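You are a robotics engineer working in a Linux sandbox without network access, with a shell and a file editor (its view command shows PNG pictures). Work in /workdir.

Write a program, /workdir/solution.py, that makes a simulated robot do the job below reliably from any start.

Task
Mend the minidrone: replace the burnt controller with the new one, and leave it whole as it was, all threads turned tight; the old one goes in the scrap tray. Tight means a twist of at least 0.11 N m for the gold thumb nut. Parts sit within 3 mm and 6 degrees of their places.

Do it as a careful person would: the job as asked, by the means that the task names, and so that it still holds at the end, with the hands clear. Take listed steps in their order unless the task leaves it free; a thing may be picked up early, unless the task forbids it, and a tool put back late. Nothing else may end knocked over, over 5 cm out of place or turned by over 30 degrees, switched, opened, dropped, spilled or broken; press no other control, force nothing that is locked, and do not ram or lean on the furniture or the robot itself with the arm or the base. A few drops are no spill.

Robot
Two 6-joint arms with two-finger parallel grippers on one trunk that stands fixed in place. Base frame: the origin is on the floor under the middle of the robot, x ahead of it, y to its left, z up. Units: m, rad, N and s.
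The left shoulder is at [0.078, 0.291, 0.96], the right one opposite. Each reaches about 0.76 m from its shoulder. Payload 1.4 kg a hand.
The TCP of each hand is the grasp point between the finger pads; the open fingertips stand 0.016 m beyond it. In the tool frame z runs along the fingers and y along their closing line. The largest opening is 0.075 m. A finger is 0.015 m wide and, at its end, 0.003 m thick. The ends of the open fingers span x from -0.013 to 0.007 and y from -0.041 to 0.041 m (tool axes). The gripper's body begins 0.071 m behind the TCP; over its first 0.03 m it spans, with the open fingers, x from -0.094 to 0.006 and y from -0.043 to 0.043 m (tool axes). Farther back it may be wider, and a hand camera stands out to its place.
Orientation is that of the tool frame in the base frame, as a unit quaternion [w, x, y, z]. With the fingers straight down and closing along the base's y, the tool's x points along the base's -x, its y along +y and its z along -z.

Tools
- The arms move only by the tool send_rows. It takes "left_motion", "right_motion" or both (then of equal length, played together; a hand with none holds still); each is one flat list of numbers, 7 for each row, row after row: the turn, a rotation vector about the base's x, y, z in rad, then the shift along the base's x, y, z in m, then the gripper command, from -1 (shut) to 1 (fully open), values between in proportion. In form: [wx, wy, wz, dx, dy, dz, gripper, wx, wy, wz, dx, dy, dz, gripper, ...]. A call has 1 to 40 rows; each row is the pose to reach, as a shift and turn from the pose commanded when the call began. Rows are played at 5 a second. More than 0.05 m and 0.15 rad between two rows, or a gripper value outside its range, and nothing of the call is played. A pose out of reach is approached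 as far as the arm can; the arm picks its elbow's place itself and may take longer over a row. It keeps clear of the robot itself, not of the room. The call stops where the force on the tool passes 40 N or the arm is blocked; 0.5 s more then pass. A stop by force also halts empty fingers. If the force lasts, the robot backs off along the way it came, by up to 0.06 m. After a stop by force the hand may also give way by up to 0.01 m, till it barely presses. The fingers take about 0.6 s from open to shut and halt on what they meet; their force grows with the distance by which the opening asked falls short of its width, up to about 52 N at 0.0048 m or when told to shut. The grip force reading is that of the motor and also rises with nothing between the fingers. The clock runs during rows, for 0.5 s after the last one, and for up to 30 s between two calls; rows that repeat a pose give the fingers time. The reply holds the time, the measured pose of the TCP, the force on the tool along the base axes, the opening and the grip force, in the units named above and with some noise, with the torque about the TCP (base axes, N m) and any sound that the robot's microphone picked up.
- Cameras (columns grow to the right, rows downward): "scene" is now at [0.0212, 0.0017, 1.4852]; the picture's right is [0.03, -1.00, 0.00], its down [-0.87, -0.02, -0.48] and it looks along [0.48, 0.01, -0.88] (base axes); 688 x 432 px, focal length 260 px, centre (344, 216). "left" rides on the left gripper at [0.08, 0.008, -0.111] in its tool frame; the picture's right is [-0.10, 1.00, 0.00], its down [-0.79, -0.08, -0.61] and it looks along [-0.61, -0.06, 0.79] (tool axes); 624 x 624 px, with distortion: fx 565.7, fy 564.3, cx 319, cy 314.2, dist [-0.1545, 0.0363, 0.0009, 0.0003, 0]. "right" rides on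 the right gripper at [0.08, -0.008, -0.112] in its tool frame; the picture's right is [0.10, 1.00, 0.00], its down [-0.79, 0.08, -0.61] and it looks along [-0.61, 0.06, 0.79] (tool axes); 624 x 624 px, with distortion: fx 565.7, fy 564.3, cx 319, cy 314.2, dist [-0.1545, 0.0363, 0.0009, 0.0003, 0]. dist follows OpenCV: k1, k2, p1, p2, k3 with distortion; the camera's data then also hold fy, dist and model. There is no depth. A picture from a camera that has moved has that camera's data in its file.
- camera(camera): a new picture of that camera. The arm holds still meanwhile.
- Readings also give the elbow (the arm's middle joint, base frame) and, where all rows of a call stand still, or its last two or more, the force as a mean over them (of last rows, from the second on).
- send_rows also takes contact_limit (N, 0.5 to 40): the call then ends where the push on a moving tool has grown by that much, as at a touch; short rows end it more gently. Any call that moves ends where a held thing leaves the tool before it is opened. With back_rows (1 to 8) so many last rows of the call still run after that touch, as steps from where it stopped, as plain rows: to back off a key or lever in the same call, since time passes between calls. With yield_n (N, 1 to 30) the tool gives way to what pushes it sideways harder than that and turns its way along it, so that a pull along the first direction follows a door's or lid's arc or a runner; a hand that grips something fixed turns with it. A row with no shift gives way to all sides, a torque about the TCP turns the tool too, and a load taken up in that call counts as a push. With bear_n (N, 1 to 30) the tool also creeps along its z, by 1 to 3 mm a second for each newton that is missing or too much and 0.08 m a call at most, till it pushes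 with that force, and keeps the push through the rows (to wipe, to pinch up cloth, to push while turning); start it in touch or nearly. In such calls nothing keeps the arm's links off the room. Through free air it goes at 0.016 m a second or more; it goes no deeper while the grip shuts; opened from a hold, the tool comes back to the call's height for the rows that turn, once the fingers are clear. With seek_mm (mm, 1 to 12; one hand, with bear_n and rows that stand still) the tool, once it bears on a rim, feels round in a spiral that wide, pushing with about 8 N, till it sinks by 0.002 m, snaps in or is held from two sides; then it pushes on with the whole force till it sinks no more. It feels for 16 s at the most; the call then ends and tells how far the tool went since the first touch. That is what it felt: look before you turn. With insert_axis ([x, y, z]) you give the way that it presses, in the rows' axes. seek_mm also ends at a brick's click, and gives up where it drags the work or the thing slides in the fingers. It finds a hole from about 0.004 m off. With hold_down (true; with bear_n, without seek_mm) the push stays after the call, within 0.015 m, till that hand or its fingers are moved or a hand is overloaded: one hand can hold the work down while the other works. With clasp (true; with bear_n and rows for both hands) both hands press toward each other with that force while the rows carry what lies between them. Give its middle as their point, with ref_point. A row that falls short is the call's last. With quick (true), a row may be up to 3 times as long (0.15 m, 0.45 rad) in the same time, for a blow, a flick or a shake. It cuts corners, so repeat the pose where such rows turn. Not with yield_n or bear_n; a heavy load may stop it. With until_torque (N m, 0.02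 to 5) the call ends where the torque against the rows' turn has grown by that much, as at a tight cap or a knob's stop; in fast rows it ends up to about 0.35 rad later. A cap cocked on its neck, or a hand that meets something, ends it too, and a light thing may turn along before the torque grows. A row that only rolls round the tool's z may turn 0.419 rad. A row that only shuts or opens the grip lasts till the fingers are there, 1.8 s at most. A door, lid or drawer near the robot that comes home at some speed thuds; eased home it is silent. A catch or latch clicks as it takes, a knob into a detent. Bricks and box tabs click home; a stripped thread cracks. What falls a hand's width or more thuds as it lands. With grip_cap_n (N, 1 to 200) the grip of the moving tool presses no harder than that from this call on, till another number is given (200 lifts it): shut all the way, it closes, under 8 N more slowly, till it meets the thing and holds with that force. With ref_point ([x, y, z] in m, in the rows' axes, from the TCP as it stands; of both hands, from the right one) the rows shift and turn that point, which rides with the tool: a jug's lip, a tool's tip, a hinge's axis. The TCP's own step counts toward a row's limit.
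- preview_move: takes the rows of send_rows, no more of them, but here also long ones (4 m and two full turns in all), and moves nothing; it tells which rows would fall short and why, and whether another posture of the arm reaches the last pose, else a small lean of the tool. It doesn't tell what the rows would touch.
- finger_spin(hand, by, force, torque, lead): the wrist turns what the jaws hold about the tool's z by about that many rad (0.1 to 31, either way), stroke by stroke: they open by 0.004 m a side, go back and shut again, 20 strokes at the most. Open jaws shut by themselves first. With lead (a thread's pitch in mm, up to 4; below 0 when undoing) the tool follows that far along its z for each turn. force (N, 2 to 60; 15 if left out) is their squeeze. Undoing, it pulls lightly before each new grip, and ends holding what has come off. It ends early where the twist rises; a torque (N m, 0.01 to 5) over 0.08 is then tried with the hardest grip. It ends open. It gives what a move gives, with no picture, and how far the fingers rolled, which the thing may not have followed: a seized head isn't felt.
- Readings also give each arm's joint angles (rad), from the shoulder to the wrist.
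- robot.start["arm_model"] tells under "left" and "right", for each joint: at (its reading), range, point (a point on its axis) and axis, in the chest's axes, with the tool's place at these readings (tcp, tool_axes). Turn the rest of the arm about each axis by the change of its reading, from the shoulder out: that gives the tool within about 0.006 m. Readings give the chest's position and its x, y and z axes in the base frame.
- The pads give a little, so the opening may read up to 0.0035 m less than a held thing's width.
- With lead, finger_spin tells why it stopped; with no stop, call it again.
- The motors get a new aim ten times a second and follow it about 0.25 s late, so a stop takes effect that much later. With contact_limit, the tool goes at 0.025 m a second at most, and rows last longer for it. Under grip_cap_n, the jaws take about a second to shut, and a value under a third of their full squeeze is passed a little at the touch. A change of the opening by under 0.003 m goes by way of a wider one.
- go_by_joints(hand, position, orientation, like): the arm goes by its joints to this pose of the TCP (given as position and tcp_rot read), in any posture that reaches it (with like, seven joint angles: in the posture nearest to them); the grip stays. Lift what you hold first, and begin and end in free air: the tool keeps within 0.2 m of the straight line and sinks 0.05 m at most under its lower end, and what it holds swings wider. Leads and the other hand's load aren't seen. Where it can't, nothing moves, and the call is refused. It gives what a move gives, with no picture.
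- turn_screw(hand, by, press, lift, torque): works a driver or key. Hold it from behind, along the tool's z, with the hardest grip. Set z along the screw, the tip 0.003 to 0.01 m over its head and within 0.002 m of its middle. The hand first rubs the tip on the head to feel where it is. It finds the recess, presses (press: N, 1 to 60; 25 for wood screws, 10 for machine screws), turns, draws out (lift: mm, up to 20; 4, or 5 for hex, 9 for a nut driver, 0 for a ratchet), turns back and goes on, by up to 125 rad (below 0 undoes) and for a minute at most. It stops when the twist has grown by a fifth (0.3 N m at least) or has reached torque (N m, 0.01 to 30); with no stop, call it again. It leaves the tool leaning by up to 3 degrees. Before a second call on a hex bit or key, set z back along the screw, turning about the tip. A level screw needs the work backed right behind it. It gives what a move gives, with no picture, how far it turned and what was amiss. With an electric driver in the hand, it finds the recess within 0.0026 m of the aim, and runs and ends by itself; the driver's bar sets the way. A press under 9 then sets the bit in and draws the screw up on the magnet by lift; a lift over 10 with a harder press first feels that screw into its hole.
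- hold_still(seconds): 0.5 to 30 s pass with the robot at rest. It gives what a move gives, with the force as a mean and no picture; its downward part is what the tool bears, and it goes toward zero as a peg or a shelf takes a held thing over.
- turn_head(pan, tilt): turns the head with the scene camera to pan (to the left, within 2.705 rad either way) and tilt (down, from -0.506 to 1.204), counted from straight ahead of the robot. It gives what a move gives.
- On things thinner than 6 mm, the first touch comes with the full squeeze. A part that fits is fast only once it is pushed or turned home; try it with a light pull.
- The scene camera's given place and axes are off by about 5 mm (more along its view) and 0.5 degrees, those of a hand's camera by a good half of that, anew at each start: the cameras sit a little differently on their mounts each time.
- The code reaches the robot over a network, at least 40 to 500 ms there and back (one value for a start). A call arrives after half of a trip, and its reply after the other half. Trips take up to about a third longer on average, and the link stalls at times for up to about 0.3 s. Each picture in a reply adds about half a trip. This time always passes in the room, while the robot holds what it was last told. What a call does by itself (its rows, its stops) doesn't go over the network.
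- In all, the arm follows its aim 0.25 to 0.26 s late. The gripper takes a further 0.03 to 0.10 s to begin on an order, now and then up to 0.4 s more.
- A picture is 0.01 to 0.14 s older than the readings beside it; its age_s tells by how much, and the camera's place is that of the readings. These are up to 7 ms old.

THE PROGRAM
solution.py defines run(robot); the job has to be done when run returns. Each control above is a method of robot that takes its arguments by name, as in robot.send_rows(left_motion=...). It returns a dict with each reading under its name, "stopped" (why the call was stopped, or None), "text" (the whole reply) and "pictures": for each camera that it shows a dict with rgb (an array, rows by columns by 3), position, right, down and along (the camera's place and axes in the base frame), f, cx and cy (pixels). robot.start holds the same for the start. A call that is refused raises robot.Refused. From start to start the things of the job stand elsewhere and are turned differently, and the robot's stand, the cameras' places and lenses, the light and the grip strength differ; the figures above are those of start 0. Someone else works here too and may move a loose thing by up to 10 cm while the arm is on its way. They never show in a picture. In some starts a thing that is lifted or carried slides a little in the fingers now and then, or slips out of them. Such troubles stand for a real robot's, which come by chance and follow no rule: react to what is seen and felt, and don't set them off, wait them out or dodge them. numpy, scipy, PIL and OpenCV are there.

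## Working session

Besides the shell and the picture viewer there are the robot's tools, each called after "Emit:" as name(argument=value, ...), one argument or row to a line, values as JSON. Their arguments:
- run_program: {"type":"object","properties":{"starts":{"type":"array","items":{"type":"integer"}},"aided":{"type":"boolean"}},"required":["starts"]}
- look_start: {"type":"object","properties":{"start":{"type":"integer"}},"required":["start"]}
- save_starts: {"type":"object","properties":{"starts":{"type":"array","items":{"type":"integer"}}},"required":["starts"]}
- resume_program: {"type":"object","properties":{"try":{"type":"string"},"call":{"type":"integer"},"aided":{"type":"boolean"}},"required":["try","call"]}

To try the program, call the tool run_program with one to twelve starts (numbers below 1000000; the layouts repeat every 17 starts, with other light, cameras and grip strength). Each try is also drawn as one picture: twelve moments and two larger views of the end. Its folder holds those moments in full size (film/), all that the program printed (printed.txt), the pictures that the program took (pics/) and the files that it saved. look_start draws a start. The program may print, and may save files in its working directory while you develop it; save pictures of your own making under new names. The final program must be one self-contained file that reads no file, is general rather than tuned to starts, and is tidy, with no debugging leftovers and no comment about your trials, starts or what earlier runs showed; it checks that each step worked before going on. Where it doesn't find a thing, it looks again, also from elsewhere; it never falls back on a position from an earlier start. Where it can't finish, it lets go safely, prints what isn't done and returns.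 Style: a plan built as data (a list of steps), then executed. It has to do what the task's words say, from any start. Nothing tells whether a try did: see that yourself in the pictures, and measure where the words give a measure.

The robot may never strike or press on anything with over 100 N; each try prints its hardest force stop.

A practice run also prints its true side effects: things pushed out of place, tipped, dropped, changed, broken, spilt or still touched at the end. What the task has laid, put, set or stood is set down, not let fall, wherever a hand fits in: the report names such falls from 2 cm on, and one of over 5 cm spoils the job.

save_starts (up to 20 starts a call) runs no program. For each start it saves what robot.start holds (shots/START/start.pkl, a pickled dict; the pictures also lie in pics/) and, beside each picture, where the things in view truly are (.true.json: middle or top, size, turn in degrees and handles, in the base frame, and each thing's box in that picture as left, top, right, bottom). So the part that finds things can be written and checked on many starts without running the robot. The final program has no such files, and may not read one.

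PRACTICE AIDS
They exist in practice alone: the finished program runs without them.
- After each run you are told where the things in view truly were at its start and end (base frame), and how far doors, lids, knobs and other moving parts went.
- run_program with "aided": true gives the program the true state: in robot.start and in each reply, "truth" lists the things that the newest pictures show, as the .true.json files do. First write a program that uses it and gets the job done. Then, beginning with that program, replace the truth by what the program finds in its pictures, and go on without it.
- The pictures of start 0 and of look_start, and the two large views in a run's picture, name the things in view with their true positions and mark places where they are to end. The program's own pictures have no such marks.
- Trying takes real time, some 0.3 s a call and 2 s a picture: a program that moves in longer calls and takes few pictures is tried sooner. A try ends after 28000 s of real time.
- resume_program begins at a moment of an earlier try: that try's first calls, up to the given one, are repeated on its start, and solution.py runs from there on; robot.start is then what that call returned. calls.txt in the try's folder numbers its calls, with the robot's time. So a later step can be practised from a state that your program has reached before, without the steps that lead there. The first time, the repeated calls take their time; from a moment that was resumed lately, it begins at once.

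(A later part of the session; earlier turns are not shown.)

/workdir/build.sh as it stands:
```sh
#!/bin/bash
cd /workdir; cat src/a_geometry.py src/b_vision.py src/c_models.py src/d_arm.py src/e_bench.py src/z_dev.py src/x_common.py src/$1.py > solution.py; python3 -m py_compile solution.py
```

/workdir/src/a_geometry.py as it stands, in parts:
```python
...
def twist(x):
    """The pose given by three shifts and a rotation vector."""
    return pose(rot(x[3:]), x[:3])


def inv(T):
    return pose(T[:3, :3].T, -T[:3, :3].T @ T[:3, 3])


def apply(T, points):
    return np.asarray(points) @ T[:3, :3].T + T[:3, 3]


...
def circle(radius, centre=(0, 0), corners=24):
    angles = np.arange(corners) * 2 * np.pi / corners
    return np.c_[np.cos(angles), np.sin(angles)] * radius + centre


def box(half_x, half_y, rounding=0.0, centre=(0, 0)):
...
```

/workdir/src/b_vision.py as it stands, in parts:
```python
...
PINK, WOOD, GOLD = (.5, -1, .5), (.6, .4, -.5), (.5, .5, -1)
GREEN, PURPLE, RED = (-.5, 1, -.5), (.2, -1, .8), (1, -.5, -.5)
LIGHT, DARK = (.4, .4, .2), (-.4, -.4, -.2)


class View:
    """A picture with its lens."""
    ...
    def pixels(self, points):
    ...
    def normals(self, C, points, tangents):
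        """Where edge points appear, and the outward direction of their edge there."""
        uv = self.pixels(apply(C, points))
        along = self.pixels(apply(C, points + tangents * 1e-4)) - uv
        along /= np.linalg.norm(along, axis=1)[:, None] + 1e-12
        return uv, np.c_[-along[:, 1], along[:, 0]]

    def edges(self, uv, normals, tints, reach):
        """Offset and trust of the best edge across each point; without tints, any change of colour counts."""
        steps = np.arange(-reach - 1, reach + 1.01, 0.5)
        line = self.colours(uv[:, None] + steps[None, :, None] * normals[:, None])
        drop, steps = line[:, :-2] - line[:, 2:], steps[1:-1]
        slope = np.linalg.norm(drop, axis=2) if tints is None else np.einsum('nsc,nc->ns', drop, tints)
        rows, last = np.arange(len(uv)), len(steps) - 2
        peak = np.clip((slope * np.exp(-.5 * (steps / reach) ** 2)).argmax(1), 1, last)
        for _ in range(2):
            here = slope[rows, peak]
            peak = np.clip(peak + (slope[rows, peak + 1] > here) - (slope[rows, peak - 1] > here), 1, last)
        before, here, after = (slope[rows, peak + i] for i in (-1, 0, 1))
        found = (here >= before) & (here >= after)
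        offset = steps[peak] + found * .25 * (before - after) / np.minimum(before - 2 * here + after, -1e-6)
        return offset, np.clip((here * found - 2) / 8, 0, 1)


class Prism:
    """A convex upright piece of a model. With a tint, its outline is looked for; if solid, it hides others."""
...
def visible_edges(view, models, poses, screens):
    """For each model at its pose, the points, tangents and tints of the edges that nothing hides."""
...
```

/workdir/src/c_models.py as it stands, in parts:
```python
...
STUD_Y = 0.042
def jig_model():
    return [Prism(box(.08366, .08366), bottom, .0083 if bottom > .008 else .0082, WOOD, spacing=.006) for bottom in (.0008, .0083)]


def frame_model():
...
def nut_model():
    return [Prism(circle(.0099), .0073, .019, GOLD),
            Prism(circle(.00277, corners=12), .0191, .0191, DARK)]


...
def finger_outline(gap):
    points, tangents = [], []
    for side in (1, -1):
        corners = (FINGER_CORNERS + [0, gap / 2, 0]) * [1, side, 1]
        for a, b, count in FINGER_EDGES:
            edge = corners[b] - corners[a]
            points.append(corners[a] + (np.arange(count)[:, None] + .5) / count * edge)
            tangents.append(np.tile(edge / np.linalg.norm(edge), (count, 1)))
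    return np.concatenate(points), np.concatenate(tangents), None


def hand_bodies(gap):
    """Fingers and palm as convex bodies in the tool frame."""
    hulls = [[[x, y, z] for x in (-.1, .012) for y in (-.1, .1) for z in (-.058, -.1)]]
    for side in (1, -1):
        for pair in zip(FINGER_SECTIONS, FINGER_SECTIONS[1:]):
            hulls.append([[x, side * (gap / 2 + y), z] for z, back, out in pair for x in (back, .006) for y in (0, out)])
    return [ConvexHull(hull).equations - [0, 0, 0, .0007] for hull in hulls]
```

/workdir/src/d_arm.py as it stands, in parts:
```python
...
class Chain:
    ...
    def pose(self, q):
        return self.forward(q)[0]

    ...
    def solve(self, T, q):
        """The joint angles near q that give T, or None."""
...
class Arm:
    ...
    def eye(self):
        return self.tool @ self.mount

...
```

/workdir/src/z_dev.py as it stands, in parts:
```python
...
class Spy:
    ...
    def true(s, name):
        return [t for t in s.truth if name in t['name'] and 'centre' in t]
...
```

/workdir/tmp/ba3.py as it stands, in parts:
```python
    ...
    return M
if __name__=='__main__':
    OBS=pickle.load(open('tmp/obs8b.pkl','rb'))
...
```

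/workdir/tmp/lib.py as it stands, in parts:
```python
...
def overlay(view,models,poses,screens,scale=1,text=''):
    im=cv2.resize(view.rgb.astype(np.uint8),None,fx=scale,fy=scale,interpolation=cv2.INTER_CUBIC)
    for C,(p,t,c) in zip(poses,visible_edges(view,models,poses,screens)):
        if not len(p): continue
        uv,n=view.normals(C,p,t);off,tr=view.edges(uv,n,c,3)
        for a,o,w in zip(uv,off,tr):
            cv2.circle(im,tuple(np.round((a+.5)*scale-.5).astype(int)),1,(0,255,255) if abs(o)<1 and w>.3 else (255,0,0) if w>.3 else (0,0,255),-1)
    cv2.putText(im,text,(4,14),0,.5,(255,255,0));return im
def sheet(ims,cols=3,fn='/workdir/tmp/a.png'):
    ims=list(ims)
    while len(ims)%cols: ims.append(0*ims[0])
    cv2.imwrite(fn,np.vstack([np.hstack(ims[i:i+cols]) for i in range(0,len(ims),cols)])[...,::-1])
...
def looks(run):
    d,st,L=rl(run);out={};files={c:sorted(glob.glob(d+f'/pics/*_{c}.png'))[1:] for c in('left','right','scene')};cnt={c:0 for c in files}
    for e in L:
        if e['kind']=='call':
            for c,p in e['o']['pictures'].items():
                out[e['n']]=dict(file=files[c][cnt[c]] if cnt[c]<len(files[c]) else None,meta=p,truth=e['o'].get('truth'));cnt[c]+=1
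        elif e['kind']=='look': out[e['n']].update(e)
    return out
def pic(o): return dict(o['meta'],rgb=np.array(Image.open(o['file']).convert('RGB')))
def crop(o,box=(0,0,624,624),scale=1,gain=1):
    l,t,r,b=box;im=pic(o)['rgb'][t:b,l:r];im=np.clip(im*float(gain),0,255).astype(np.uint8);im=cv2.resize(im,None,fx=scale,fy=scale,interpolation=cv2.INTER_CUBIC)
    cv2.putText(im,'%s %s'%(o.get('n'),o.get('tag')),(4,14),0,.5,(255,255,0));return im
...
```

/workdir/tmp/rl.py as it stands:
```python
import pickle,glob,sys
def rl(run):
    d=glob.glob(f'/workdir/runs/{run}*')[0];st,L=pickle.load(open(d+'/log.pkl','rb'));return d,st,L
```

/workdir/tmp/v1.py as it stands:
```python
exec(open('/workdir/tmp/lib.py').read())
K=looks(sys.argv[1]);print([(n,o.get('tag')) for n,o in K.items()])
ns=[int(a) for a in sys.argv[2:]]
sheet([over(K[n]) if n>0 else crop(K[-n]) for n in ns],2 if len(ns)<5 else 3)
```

```bash
cd /workdir; cut -c1-230 runs/015_start1/printed.txt | head -90; python3 tmp/v1.py 015 -65 | tr -d "'"
```

```text
  0.0 n=65 rise 0.09 [-0.2  1.2  2.4] [([-1.0, 42.0, 64.0], -90.0, 0)] 45 161
160.6 n=67 rise 0.43 [ 0.5  1.5 -2.2] [([1.0, 42.0, 64.0], 106.0, 0)] 45 166
168.1 n=69 rise 0.94 [ 0.5  1.4 -0.8] [([1.0, 42.0, 65.0], -66.0, 0)] 42 166
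175.4 n=71 rise 1.34 [ 0.  -0.  -0.2] [([1.0, 42.0, 65.0], 124.0, 0)] 40 163
182.8 n=73 rise 1.71 [-1.   0.5 -0.3] [([1.0, 41.0, 66.0], -50.0, 0)] 43 160
190.2 n=75 rise 2.20 [ 0.2 -0.5 -0.2] [([1.0, 41.0, 66.0], 141.0, 0)] 42 161
197.6 n=77 rise 2.63 [ 0.1 -0.2 -0.7] [([1.0, 42.0, 66.0], -25.0, 0)] 43 164
204.8 n=79 rise 2.98 [ 0.8  0.2 -1.2] [([1.0, 42.0, 67.0], 158.0, 0)] 43 168
212.2 n=81 rise 3.40 [-0.8  0.2 -0.2] [([1.0, 41.0, 67.0], -16.0, 0)] 45 158
219.6 n=83 rise 3.81 [-0.2  0.  -0.5] [([1.0, 41.0, 68.0], 169.0, 0)] 40 162
226.9 n=85 rise 4.16 [ 0.2 -0.6 -0.3] [([1.0, 41.0, 68.0], -1.0, 0)] 44 159
234.4 n=87 rise 4.72 [0.4 0.1 0. ] [([1.0, 42.0, 69.0], -170.0, 0)] 42 167
241.1 pull    n=90 207/307 jump [-4.1  1.   0.9] at [ 0.1 36.9 91.9]
   pulled None [-4.2 39.7 66.3] [ 0.  -0.4  0.3] [([-5.0, 40.0, 76.0], 30.0, 2)] [([-1.0, 0.0, 35.0], -90.0, 0)] 0.0177 13.008566093444824 27.0
243.3 lifted  n=92 237/328 jump [-1.2  1.2 -2.4] at [ -0.1  35.7 111.1]
in hand [ 2.  -0.3 25.4] [([-4.0, 38.0, 96.0], 29.0, 3)]
   depth 0.004 short 7.9 [-5.6, -1.3, 18.4] None
258.9 left    n=100 28/46 jump [-1.  -0.1 -5.8] at [-113.  -131.6   58.4]
nut1 [-110.4 -129.2    0. ] 28.58294415473938 46.0 [([-109.0, -132.0, 9.0], -81.0, 0), ([-104.0, -88.0, 9.0], -70.0, 0)] [([1.0, 0.0, 62.0], -90.0, 0)] [([1.0, 0.0, 40.0], -89.0, 0)] [([-1.0, 4.0, 31.0], -89.0, 0)]
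264.2 model   n=104 335/476 jump [ 1.7 -3.8  8.9] at [-28.7  -4.7 138. ]
268.6 model   n=107 325/473 jump [-2.3  2.1  0.9] at [-24.1 -21.7 110.4]
273.2 model   n=110 286/475 jump [-0.1  0.6  0.3] at [ -0.1 -21.1 109.2]
277.6 servo above n=113 [  0.4  -4.4   1.   -4.    1.4 -16.1]
280.9 servo above n=115 [-1.2 -1.2  0.  -5.7  0.5 -4.3]
284.2 servo above n=117 [-0.3 -1.4 -0.2 -3.4 -1.8 -5.9]
287.4 servo above n=119 [-0.5 -1.5 -0.2  1.3  0.6 -0.9]
290.9 down    n=122 233/387 jump [-0.1  0.   0.2] at [ 0.3 -3.3 78.3]
[ 0.1  0.6  0.5  1.7 -0.5  0.6]
gap 0.0153 19.6
293.3 gripped n=124 249/404 jump [-0.1 -0.1 -0.1] at [-0.4 -3.8 75.2]
295.6 lift1   n=126 239/333 jump [-0.3  0.1 -0.9] at [-0.2 -3.7 82.9]
in hand [-1.3  0.1 23.9] [([-1.0, 0.0, 70.0], -90.0, 0)] [([1.0, 0.0, 40.0], -89.0, 0)] [([-1.0, 4.0, 31.0], -89.0, 0)] [([1.0, 0.0, 35.0], -90.0, 0)]
298.2 lift2   n=128 191/286 jump [ 0.3  0.1 -1.3] at [  0.7  -3.5 110.6]
in hand [-1.8  0.1 25.2] [([1.0, 0.0, 97.0], -90.0, 1)] [([1.0, 0.0, 40.0], -89.0, 0)] [([-1.0, 4.0, 31.0], -89.0, 0)] [([1.0, 0.0, 35.0], -90.0, 0)]
   depth 0.004 short 2.6 [-0.2, 0.3, 8.3] None
   depth 0.009 short 7.1 [-0.3, -0.6, 13.1] None
311.5 left    n=137 42/113 jump [-1.   4.8 -5.1] at [-109.7    0.6   50.2]
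canopy [-109.     0.1    0. ] 42.45900259017945 113.0 [([-109.0, -132.0, 9.0], -81.0, 0)] [([-107.0, -9.0, 10.0], -90.0, 0)] [([1.0, 0.0, 40.0], -89.0, 0)] [([-1.0, 4.0, 31.0], -89.0, 0)]
318.8 model   n=141 370/460 jump [-1.5 -5.2  6.2] at [-30.8  -5.2 134.1]
323.1 model   n=144 321/448 jump [-1.1 -0.1  0.4] at [-22.3 -21.9 109.9]
327.4 model   n=147 302/433 jump [-0.3  0.2  0.7] at [  0.6 -19.8 109.4]
331.9 servo above n=150 [ 1.5 -2.3  1.2  3.8 -0.2 -3.3]
335.1 servo above n=152 [ 0.2 -0.1 -0.  -0.3 -2.1 -1.3]
338.6 down    n=155 208/323 jump [ 0.  -0.1  0.1] at [-0.3 -4.1 53.8]
[-0.2 -0.1 -0.5 -6.2  3.7 -0.8]
gap 0.0394 18.8
341.0 gripped n=157 188/296 jump [-0.2  0.1 -0.1] at [ 0.1 -4.3 53.1]
343.4 lift1   n=159 175/254 jump [-0.4  0.5 -2.1] at [-0.3 -4.4 57.9]
in hand [-0.8 -0.1 18.2] [([-107.0, -9.0, 10.0], -90.0, 0)] [([1.0, 0.0, 45.0], -89.0, 1)] [([1.0, 4.0, 31.0], -89.0, 0)] [([1.0, 0.0, 35.0], -90.0, 0)]
346.0 lift2   n=161 213/307 jump [ 0.1  0.  -0.3] at [-0.1 -4.5 84.4]
in hand [-0.8 -0.  18.4] [([-107.0, -9.0, 10.0], -90.0, 0)] [([-1.0, 0.0, 72.0], -89.0, 1)] [([1.0, 4.0, 31.0], -89.0, 0)] [([1.0, 0.0, 35.0], -90.0, 0)]
   depth 0.004 short 6.1 [-2.9, 0.8, 14.2] None
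359.1 left    n=169 24/62 jump [-0.5 -0.5 -5.8] at [ -95.5 -195.5   50.5]
board [-100.3 -191.5    0. ] 24.30019578933716 62.0 [([-109.0, -132.0, 9.0], -81.0, 0), ([-104.0, -88.0, 9.0], -70.0, 0)] [([-107.0, -9.0, 10.0], -90.0, 0)] [([-98.0, -191.0, 4.0], -89.0, 0)] [([1.0, 4.0, 31.0], -89.0, 0)]
366.6 model   n=173 348/436 jump [ 1.1 -4.2  9.6] at [-29.   -3.4 138.4]
370.8 model   n=176 303/418 jump [-1.9  1.7  0.4] at [-22.9 -20.2 109.6]
375.1 model   n=179 261/404 jump [-0.4  0.4  0.6] at [  0.3 -20.2 109.5]
379.6 servo above n=182 [ 0.6 -2.5 -1.3 -2.5 -2.  -3.6]
382.9 servo above n=184 [ 0.8  1.   1.7  1.1 -5.8 -0.1]
386.1 servo above n=186 [ 0.8 -0.6  0.4  1.1  1.4  2.2]
389.5 down    n=189 178/290 jump [-0.1 -1.1  1. ] at [ 0.8 -5.7 46.9]
[ 0.6 -1.8  1.6 -5.6  3.   4.2]
gap 0.042 19.9
391.7 gripped n=191 159/256 jump [-0.2 -0.1 -0.1] at [-0.2 -6.1 45.8]
394.1 lift1   n=193 169/232 jump [-0.5  0.2 -2.3] at [-0.7 -6.6 53.1]
in hand [-2.1 -0.1 20.2] [([-107.0, -9.0, 10.0], -90.0, 0)] [([-98.0, -191.0, 4.0], -89.0, 0)] [([-1.0, 3.0, 39.0], -89.0, 0)] [([1.0, 0.0, 35.0], -90.0, 0)]
396.6 lift2   n=195 190/282 jump [-0.2  0.2 -0.2] at [-1.9 -7.6 80.6]
in hand [-2.3 -0.  20.5] [([-107.0, -9.0, 10.0], -90.0, 0)] [([-98.0, -191.0, 4.0], -89.0, 0)] [([-2.0, 2.0, 66.0], -89.0, 1)] [([1.0, 0.0, 35.0], -90.0, 0)]
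Traceback (most recent call last):
  File "solution.py", line 619, in run
    main(spy)
    ~~~~^^^^^
  File "solution.py", line 736, in main
    lay(L, A, part, spot, None, opening)
    ~~~^^^^^^^^^^^^^^^^^^^^^^^^^^^^^^^^^
  File "solution.py", line 744, in lay
    A.move(up(goal(), .09 - spot[2, 3] + BENCH)); A.move(up(goal(), .012))
    ~~~~~~^^^^^^^^^^^^^^^^^^^^^^^^^^^^^^^^^^^^^^
  File "solution.py", line 486, in move
    return self.play(self.ahead(self.line(T, pace)), opening, **options)
                                ~~~~~~~~~^^^^^^^^^
  File "solution.py", line 482, in line
    path.append(self.angles(moved(start, way * part * part * (3 - 2 * part)), path[-1]))
                ~~~~~~~~~~~^^^^^^^^^^^^^^^^^^^^^^^^^^^^^^^^^^^^^^^^^^^^^^^^^^^^^^^^^^^^
  File "solution.py", line 442, in angles
    raise Trouble('a pose is out of reach')
<run_path>.Trouble: a pose is out of reach
Traceback (most recent call last):
  File "solution.py", line 619, in run
    main(spy)
[(65, start), (67, start), (69, start), (71, start), (73, start), (75, start), (77, start), (79, start), (81, start), (83, start), (85, start), (87, start), (90, pull), (92, lifted), (100, left), (104, model), (107, model), (110, model), (113, above), (115, above), (117, above), (119, above), (122, down), (124, gripped), (126, lift1), (128, lift2), (137, left), (141, model), (144, model), (147, model), (150, above), (152, above), (155, down), (157, gripped), (159, lift1), (161, lift2), (169, left), (173, model), (176, model), (179, model), (182, above), (184, above), (186, above), (189, down), (191, gripped), (193, lift1), (195, lift2)]
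```

```bash
cd /workdir; python3 tmp/v1.py 015 -144 -147 -155 -161 >/dev/null; cp tmp/a.png tmp/b.png;  python3 tmp/v1.py 015 -176 -179 -189 -195 >/dev/null; cp tmp/a.png tmp/c.png; python3 tmp/v1.py 015 -110 -128 -137 -169 >/dev/null
```

```text
(no output)
```

View /workdir/tmp/a.png

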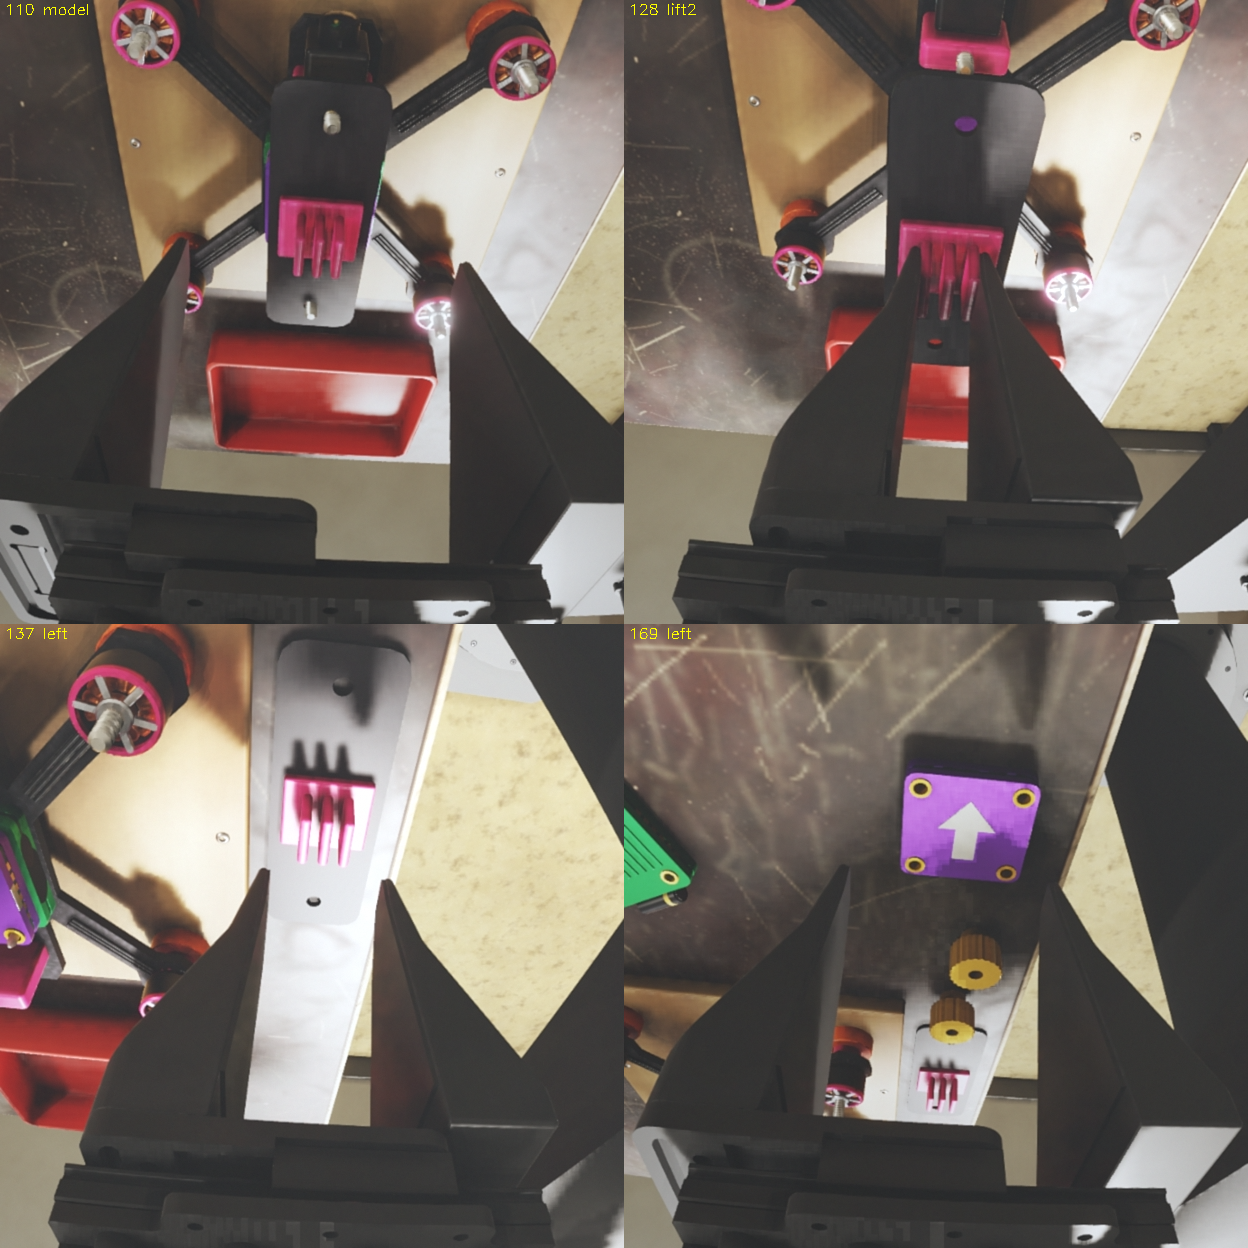

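View /workdir/tmp/b.png

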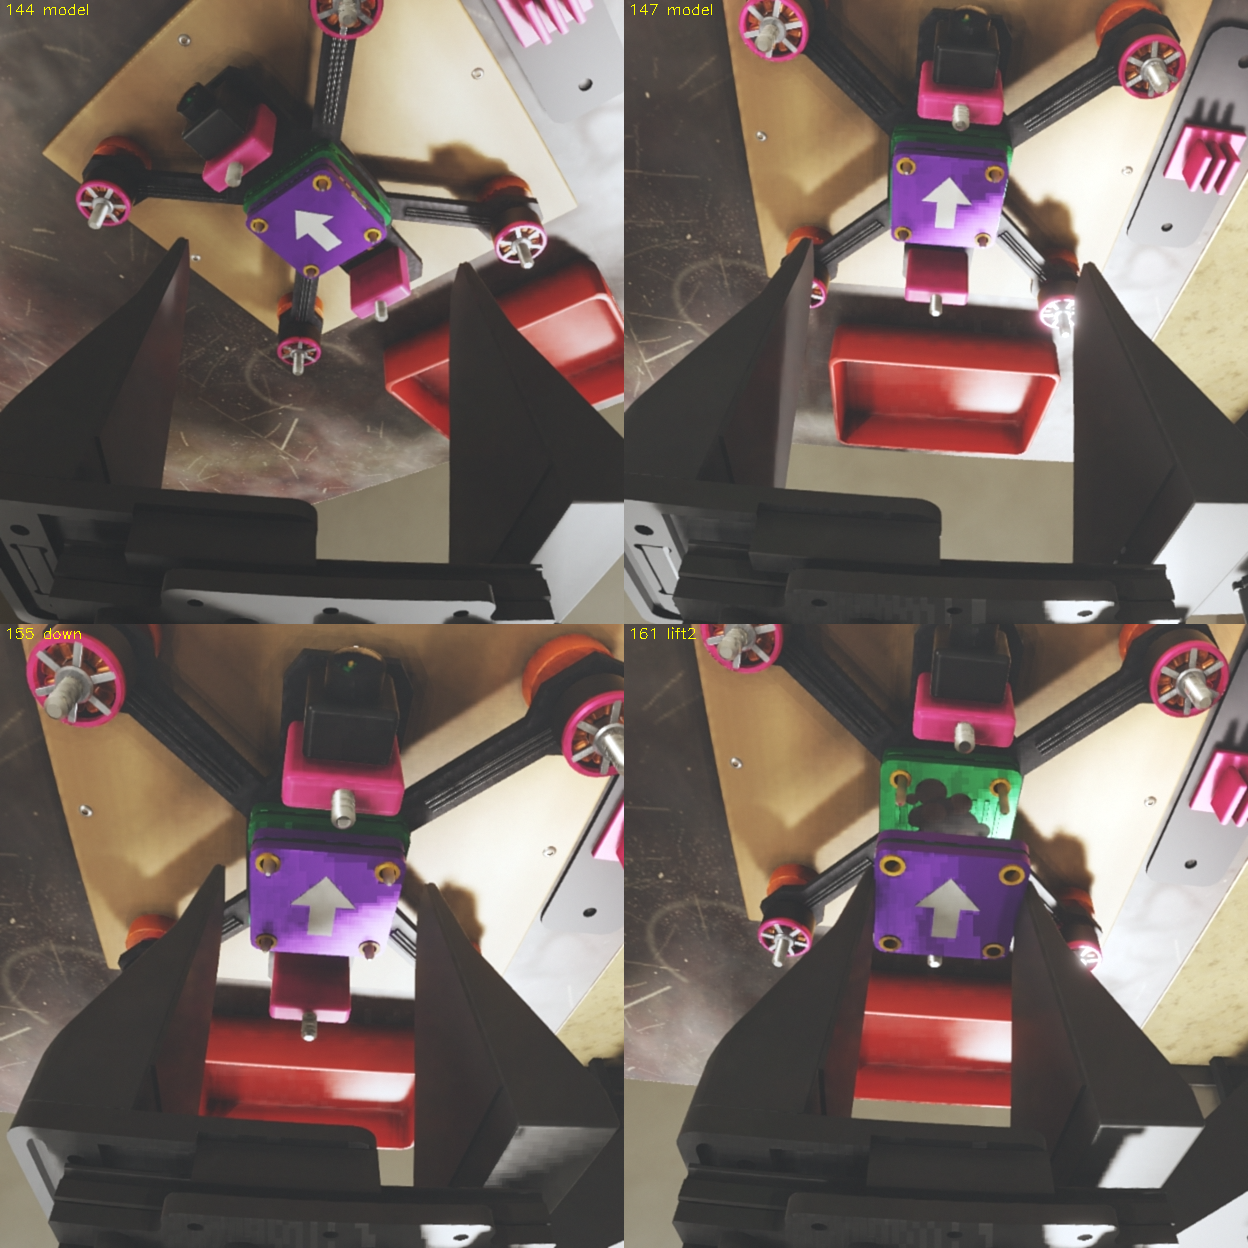

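View /workdir/tmp/c.png

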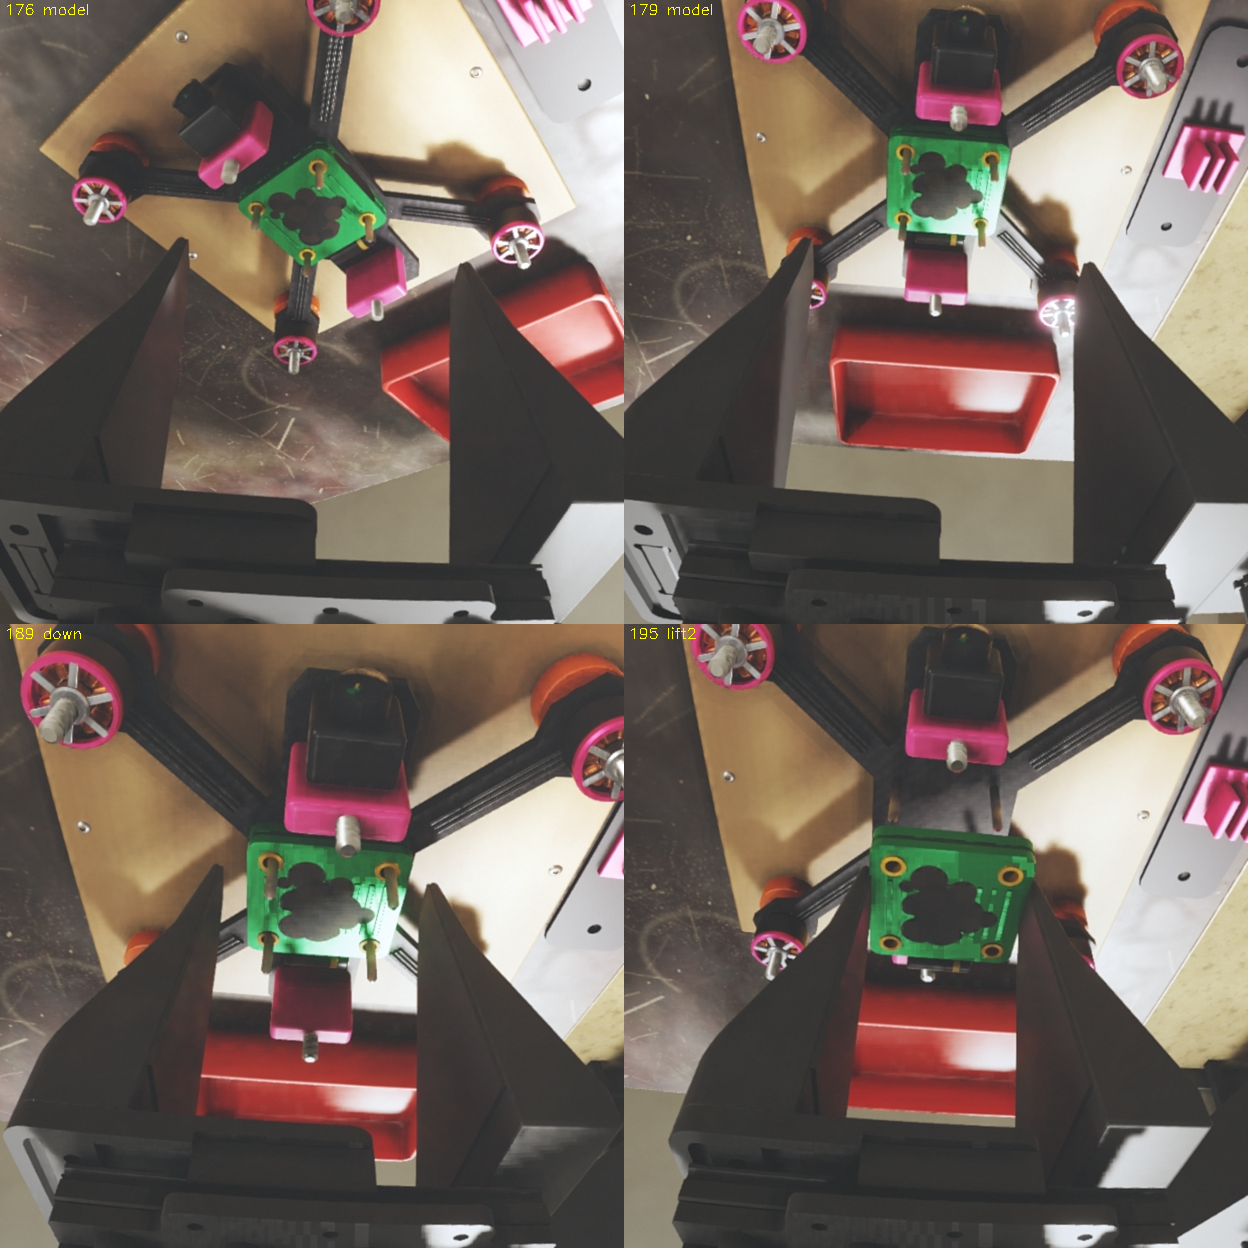

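```bash
cd /workdir; cat > tmp/v2.py <<'E'
exec(open('/workdir/tmp/lib.py').read())
K=looks('015')
sheet([crop(K[189],(220,130,430,440),3,1.4),crop(K[195],(220,60,430,370),3,1.4),crop(K[161],(220,60,430,370),3,1.4),crop(K[173],(220,60,430,370),3,1.4),crop(K[141],(220,60,430,370),3,1.4),crop(K[169],(230,100,440,410),3,1.4)],3)
E
python3 tmp/v2.py; python3 -c "
import json,glob
for t in json.load(open(glob.glob('/workdir/shots/1/pics/*scene.true.json')[0]))['things']: print(t)" | cut -c1-300 | head -12
```

```text
{'name': 'new controller', 'centre': [0.407, -0.203, 0.784], 'size': [0.051, 0.043, 0.009], 'yaw': -63.0, 'tilt': 0, 'foot_top_z': [0.78, 0.789], 'box': [381, 185, 404, 205]}
{'name': 'purple flight board', 'centre': [0.384, -0.04, 0.82], 'size': [0.04, 0.04, 0.009], 'yaw': -90.0, 'tilt': 0, 'foot_top_z': [0.816, 0.825], 'box': [322, 208, 339, 214]}
{'name': 'canopy plate', 'centre': [0.384, -0.04, 0.842], 'size': [0.108, 0.036, 0.02], 'yaw': -90.0, 'tilt': 0, 'foot_top_z': [0.832, 0.852], 'box': [307, 194, 353, 212]}
{'name': 'gold thumb nut', 'centre': [0.384, 0.002, 0.844], 'size': [0.02, 0.02, 0.019], 'yaw': -90.0, 'tilt': 0, 'foot_top_z': [0.834, 0.853], 'box': [307, 197, 316, 206]}
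{'name': 'gold thumb nut', 'centre': [0.384, -0.082, 0.844], 'size': [0.02, 0.02, 0.019], 'yaw': -90.0, 'tilt': 0, 'foot_top_z': [0.834, 0.853], 'box': [343, 192, 351, 202]}
{'name': 'burnt controller', 'centre': [0.384, -0.036, 0.811], 'size': [0.051, 0.043, 0.009], 'yaw': -90.0, 'tilt': 0, 'foot_top_z': [0.807, 0.816], 'box': [318, 210, 340, 216]}
{'name': 'scrap tray', 'top': [0.371, 0.132, 0.784], 'size': [0.092, 0.122], 'yaw': 90.0}
{'name': 'scrap tray', 'centre': [0.371, 0.132, 0.794], 'size': [0.1, 0.13, 0.028], 'yaw': -90.0, 'tilt': 0, 'foot_top_z': [0.78, 0.808], 'box': [242, 197, 284, 253]}
{'name': 'minidrone frame', 'centre': [0.384, -0.04, 0.815], 'size': [0.141, 0.141, 0.052], 'yaw': -90.0, 'tilt': 0, 'foot_top_z': [0.789, 0.84], 'box': [299, 178, 362, 237]}
{'name': 'orange left-turning propeller', 'centre': [0.576, -0.2, 0.783], 'size': [0.101, 0.111, 0.007], 'yaw': -171.0, 'tilt': 0, 'foot_top_z': [0.78, 0.787], 'box': [353, 136, 370, 142]}
{'name': 'orange right-turning propeller', 'centre': [0.561, -0.342, 0.783], 'size': [0.101, 0.111, 0.007], 'yaw': -134.0, 'tilt': 0, 'foot_top_z': [0.78, 0.787]}
```

View /workdir/tmp/a.png

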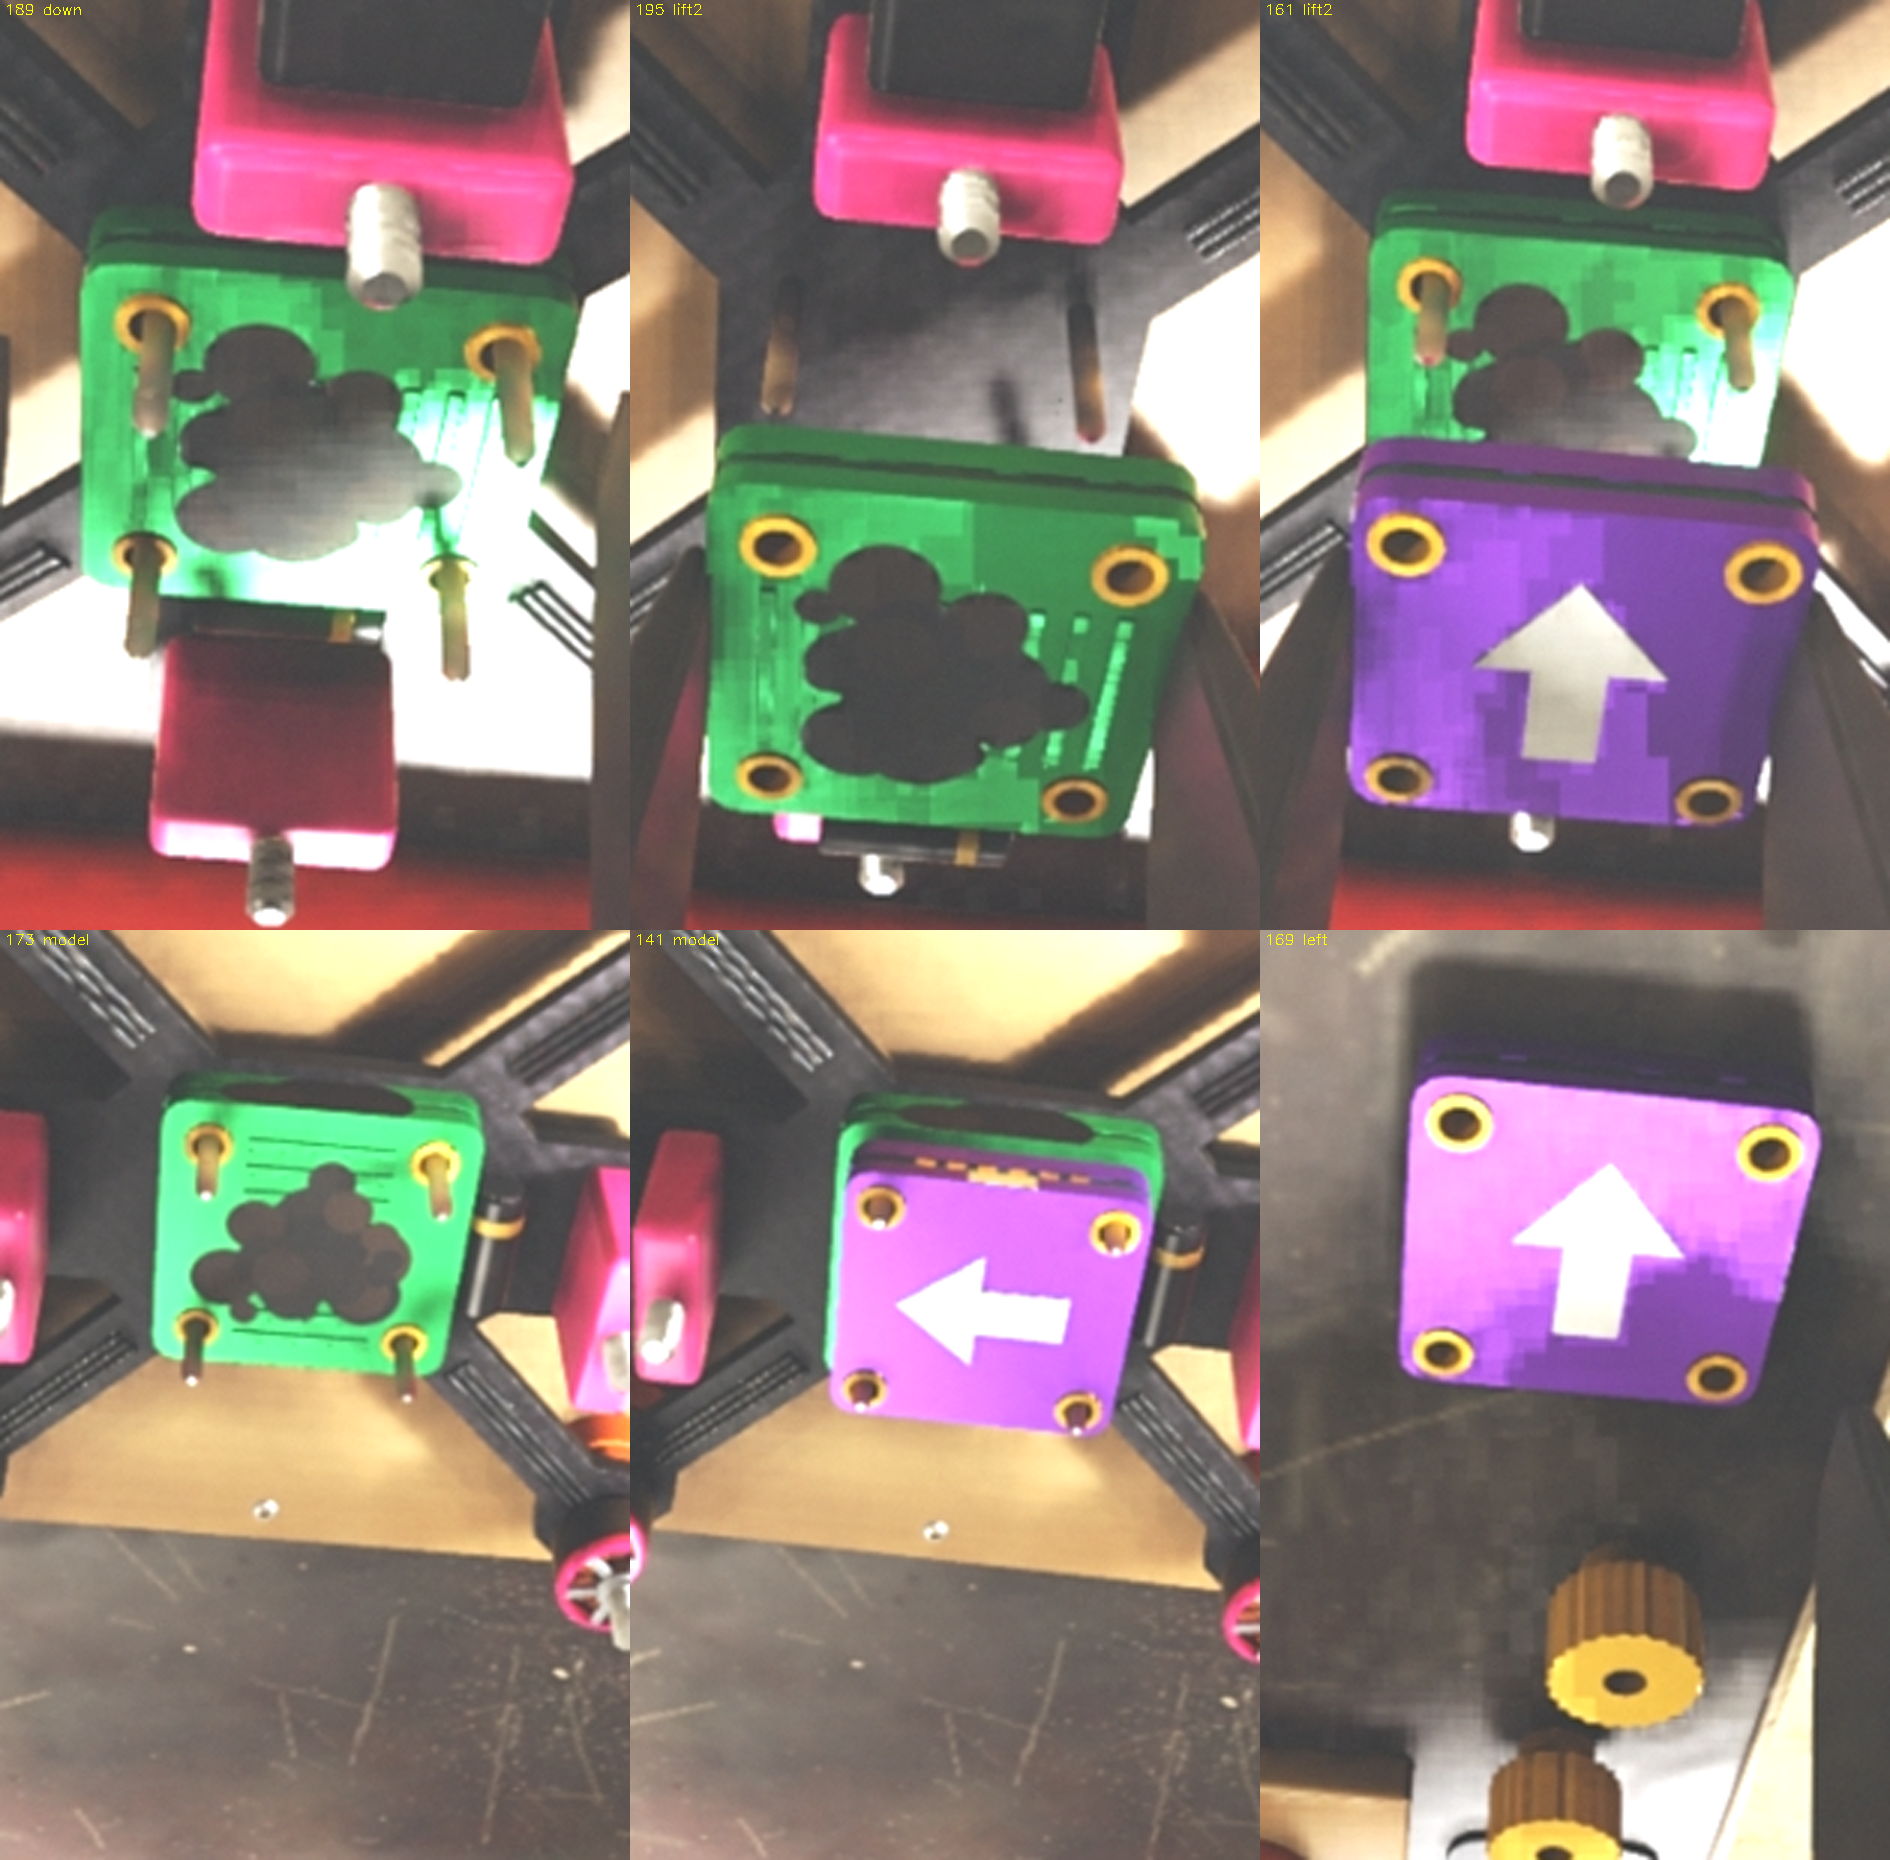

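```bash
cd /workdir; python3 - <<'E'
s=open('src/b_vision.py').read()
s=s.replace("""LIGHT, DARK = (.4, .4, .2), (-.4, -.4, -.2)
""","""LIGHT, DARK = (.4, .4, .2), (-.4, -.4, -.2)
ANY = (0, 0, 0)                                              # any change of colour counts
""")
s=s.replace('''"""Offset and trust of the best edge across each point; without tints, any change of colour counts."""''','''"""Offset and trust of the best edge across each point."""''')
s=s.replace("""        slope = np.linalg.norm(drop, axis=2) if tints is None else np.einsum('nsc,nc->ns', drop, tints)
""","""        slope = np.where(tints.any(1)[:, None], np.einsum('nsc,nc->ns', drop, tints), .7 * np.linalg.norm(drop, axis=2))
""")
open('src/b_vision.py','w').write(s)
s=open('src/c_models.py').read()
s=s.replace("""    return np.concatenate(points), np.concatenate(tangents), None""","""    points = np.concatenate(points)
    return points, np.concatenate(tangents), np.tile(ANY, (len(points), 1))""")
open('src/c_models.py','w').write(s)
E
cat > tmp/ba5.py <<'E'
exec(open('/workdir/tmp/lib.py').read())
P0=dict(bh=.02,br=.004,bb=0.,bt=.009,ch=.0215,cr=.004,cb=0.,ct=.009,pat=.01525,ro=.0032,ri=.002,rz=.0002,
 ax=.0085,ay0=-.012,ay1=-.001,as_=.0035,ay2=.011,px=.0115,py=.0037,pt=.052,pr=.0012,
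 nh=.0182,nl=.054,nr=.006,nt=.0018,kx=.0133,ky=.01255,kt=.0059,kb=.002,hr=.003,hy=.042,
 sx=-.008,sw=.0012,sy=.0255,sz=.008)
def M(p):
    g=type('P',(),p)
    def rings(top):
        out=[]
        for sx in(-1,1):
            for sy in(-1,1):
                c=(sx*g.pat,sy*g.pat)
                out+=[Prism(circle(g.ro,c,12),top+g.rz,top+g.rz,GOLD),Prism(circle(g.ri,c,12),top+g.rz,top+g.rz,DARK)]
        return out
    fr=[q for q in frame_model() if not(abs(q.top-.052)<1e-6 and abs(q.bottom-.026)<1e-6)]
    for s in(-1,1):
        fr+=[Prism(box(g.px,g.py,g.pr,(0,s*STUD_Y)),.027,g.pt,PINK),Prism(circle(.0025,(0,s*STUD_Y),8),.052,.060)]
        fr+=[Prism(circle(.0015,(s*.01525,t*.01525),6),.027,.049) for t in(-1,1)]
    board=[Prism(box(g.bh,g.bh,g.br),g.bb,g.bt,PURPLE)]+rings(g.bt)+[Prism([(0,g.ay0),(g.ax,g.ay1),(-g.ax,g.ay1)],g.bt+1e-4,g.bt+1e-4,LIGHT),Prism([(-g.as_,g.ay1),(g.as_,g.ay1),(g.as_,g.ay2),(-g.as_,g.ay2)],g.bt+1e-4,g.bt+1e-4,LIGHT)]
    ctl=[Prism(box(g.ch,g.ch,g.cr),g.cb,g.ct,GREEN)]+rings(g.ct)+[Prism(box(.011,.003,centre=(0,.0255)),.001,.007)]
    can=[Prism(box(g.nh,g.nl,g.nr),0,g.nt,ANY),Prism(box(g.kx,g.ky),g.kb,g.kt,PINK),Prism(box(.008,.008),.004,.020)]+[Prism(circle(g.hr,(0,s*g.hy),12),g.nt+1e-4,g.nt+1e-4,ANY) for s in(-1,1)]
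    return dict(jig=jig_model(),frame=fr,old=ctl,board=board,canopy=can,nut0=nut_model(),nut1=nut_model())
def pts(model,sel):
    out=np.zeros((len(sel),3))
    for n,(k,side,part,h) in enumerate(sel):
        q=model[k];a=q.corners[side];b=q.corners[(side+1)%len(q.corners)]
        out[n]=*(a+(b-a)*part),q.bottom+(q.top-q.bottom)*h
    return out
def select(model,points):
    sel=[]
    for p in points:
        best=(1,)
        for k,q in enumerate(model):
            if not q.tint or not q.bottom-1e-9<=p[2]<=q.top+1e-9: continue
            d=np.abs((p[:2]-q.corners)*q.outward).reshape(-1,2);d=np.abs(((p[:2]-q.corners)*q.outward).sum(1))
            ln=np.linalg.norm(np.roll(q.corners,-1,0)-q.corners,axis=1);t=((p[:2]-q.corners)*q.along).sum(1)/ln
            d=d+((t<-1e-6)|(t>1+1e-6));i=d.argmin()
            if d[i]<best[0]: best=(d[i],k,i,t[i],(p[2]-q.bottom)/max(q.top-q.bottom,1e-9))
        sel.append(best[1:])
    return sel
def fit(data,p,free,reaches=(5,3,2,2)):
    for reach in reaches:
        Ms=M(p);dM=[M(dict(p,**{k:p[k]+1e-5})) for k in free];H=np.eye(len(free))/.002**2;G=H@np.array([p[k]-P0[k] for k in free]);back=[];tot=np.zeros(3)
        for D in data:
            v=D['view'];ps=D['places'](D['x']);names=D['names'];fr=np.nonzero(D['spread'])[0]
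            E=visible_edges(v,[Ms[n] for n in names],ps,D['screens']);tr=[D['places'](D['x']+1e-5*e) for e in np.eye(len(D['x']))[fr]]
            Js,rs,ws=[],[],[]
            for i,(n,C,(pp,tt,cc)) in enumerate(zip(names,ps,E)):
                if not len(pp): continue
                uv,nn=v.normals(C,pp,tt);off,trust=v.edges(uv,nn,cc,reach);sel=select(Ms[n],pp)
                f=lambda C,q:((v.pixels(apply(C,q))-uv)*nn).sum(1)
                base=pts(Ms[n],sel)
                J=[f(t[i],pp)/1e-5 for t in tr]+[(f(C,pts(m[n],sel))-f(C,base))/1e-5 if n not in('jig','nut0','nut1') else 0*off for m in dM]
                Js.append(np.array(J).T);rs.append(-off);ws.append(trust/(1+(3*off/reach)**2)**2)
                tot+=[trust[np.abs(off)<1].sum(),len(off),(ws[-1]*off**2).sum()]
            J,r,w=map(np.concatenate,(Js,rs,ws));N=(J.T*w)@J;g=J.T@(w*r);k=len(fr);pr=np.diag(D['spread'][fr]**-2.)
            Ai=np.linalg.inv(N[:k,:k]+pr);gx=g[:k]+pr@D['x'][fr];B=N[:k,k:]
            H+=N[k:,k:]-B.T@Ai@B;G+=g[k:]-B.T@Ai@gx;back.append((fr,Ai,gx,B))
        dp=-np.linalg.solve(H,G)
        for D,(fr,Ai,gx,B) in zip(data,back): D['x'][fr]-=Ai@(gx+B@dp)
        p=dict(p,**{k:p[k]+d for k,d in zip(free,dp)});print(reach,tot[0]/tot[1],np.sqrt(tot[2]/tot[0]))
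    sd=np.sqrt(np.diag(np.linalg.inv(H)))*.35
    print(' '.join('%s=%.2f(%.2f)'%(k,p[k]*1e3,s*1e3) for k,s in zip(free,sd)))
    return p
def load(o):
    S={t['name']:t for t in o['state']['things']};names=list(o['poses']);C=inv(o['eye']);sp=[[.004]*3+[.012]*3]
    for n in names: pl=S[n]['play'];sp.append(globals()[pl] if isinstance(pl,str) else pl)
    piv=pose(place=(o['eye']@inv(o['mount']))[:3,3])
    def places(x):
        pl={None:C@piv@twist(x[:6])@inv(piv),o['side']:inv(o['mount'])}
        for n,s in zip(names,x[6:].reshape(-1,6)): pl[n]=pl[S[n]['base']]@(S[n]['seat'] if S[n]['play']=='SEATED' else S[n]['local'])@twist(s)
        return [pl[n] for n in names]
    return dict(view=View(pic(o)),names=names,places=places,spread=np.concatenate(sp),x=np.zeros(6+6*len(names)),screens=[p@o['mount'] for p in hand_bodies(o['gap'])],o=o)
def show(D,p,scale=1):
    Ms=M(p);return overlay(D['view'],[Ms[n] for n in D['names']],D['places'](D['x']),D['screens'],scale,str(D['o']['n']))
if __name__=='__main__':
    K=looks('015');data=[load(o) for n,o in K.items() if n>100 and o['tag']!='left']
    p=fit(data,P0,[k for k in P0 if k[0]!='s'],(6,4,3,2,2,2))
    by={D['o']['n']:D for D in data}
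    sheet([show(by[n],p,3)[150:1250,520:1420] for n in(128,161,195,141,173,110)],3)
E
time python3 tmp/ba5.py
```

```text
6 0.5254474147335025 0.7650512047086232
4 0.6919460886156285 0.38937173567679767
3 0.7390617701606111 0.2880285203676897
2 0.7499572515878721 0.21434010339474124
2 0.7515061883710835 0.21297710354070729
2 0.7517321025858799 0.21176869703155554
bh=19.99(0.01) br=3.46(0.05) bb=-0.38(0.05) bt=8.03(0.05) ch=21.54(0.01) cr=3.84(0.06) cb=-0.56(0.05) ct=7.90(0.04) pat=15.25(0.01) ro=3.45(0.01) ri=2.16(0.01) rz=0.53(0.02) ax=9.11(0.04) ay0=-12.02(0.05) ay1=-0.83(0.03) as_=3.56(0.02) ay2=11.20(0.05) px=12.99(0.01) py=4.41(0.02) pt=50.54(0.02) pr=2.18(0.03) nh=17.94(0.01) nl=53.98(0.03) nr=6.92(0.06) nt=2.36(0.05) kx=14.03(0.01) ky=13.00(0.03) kt=5.29(0.06) kb=5.13(0.06) hr=2.79(0.02) hy=41.97(0.03)
real	0m23.592s
user	0m40.064s
sys	0m0.586s
```

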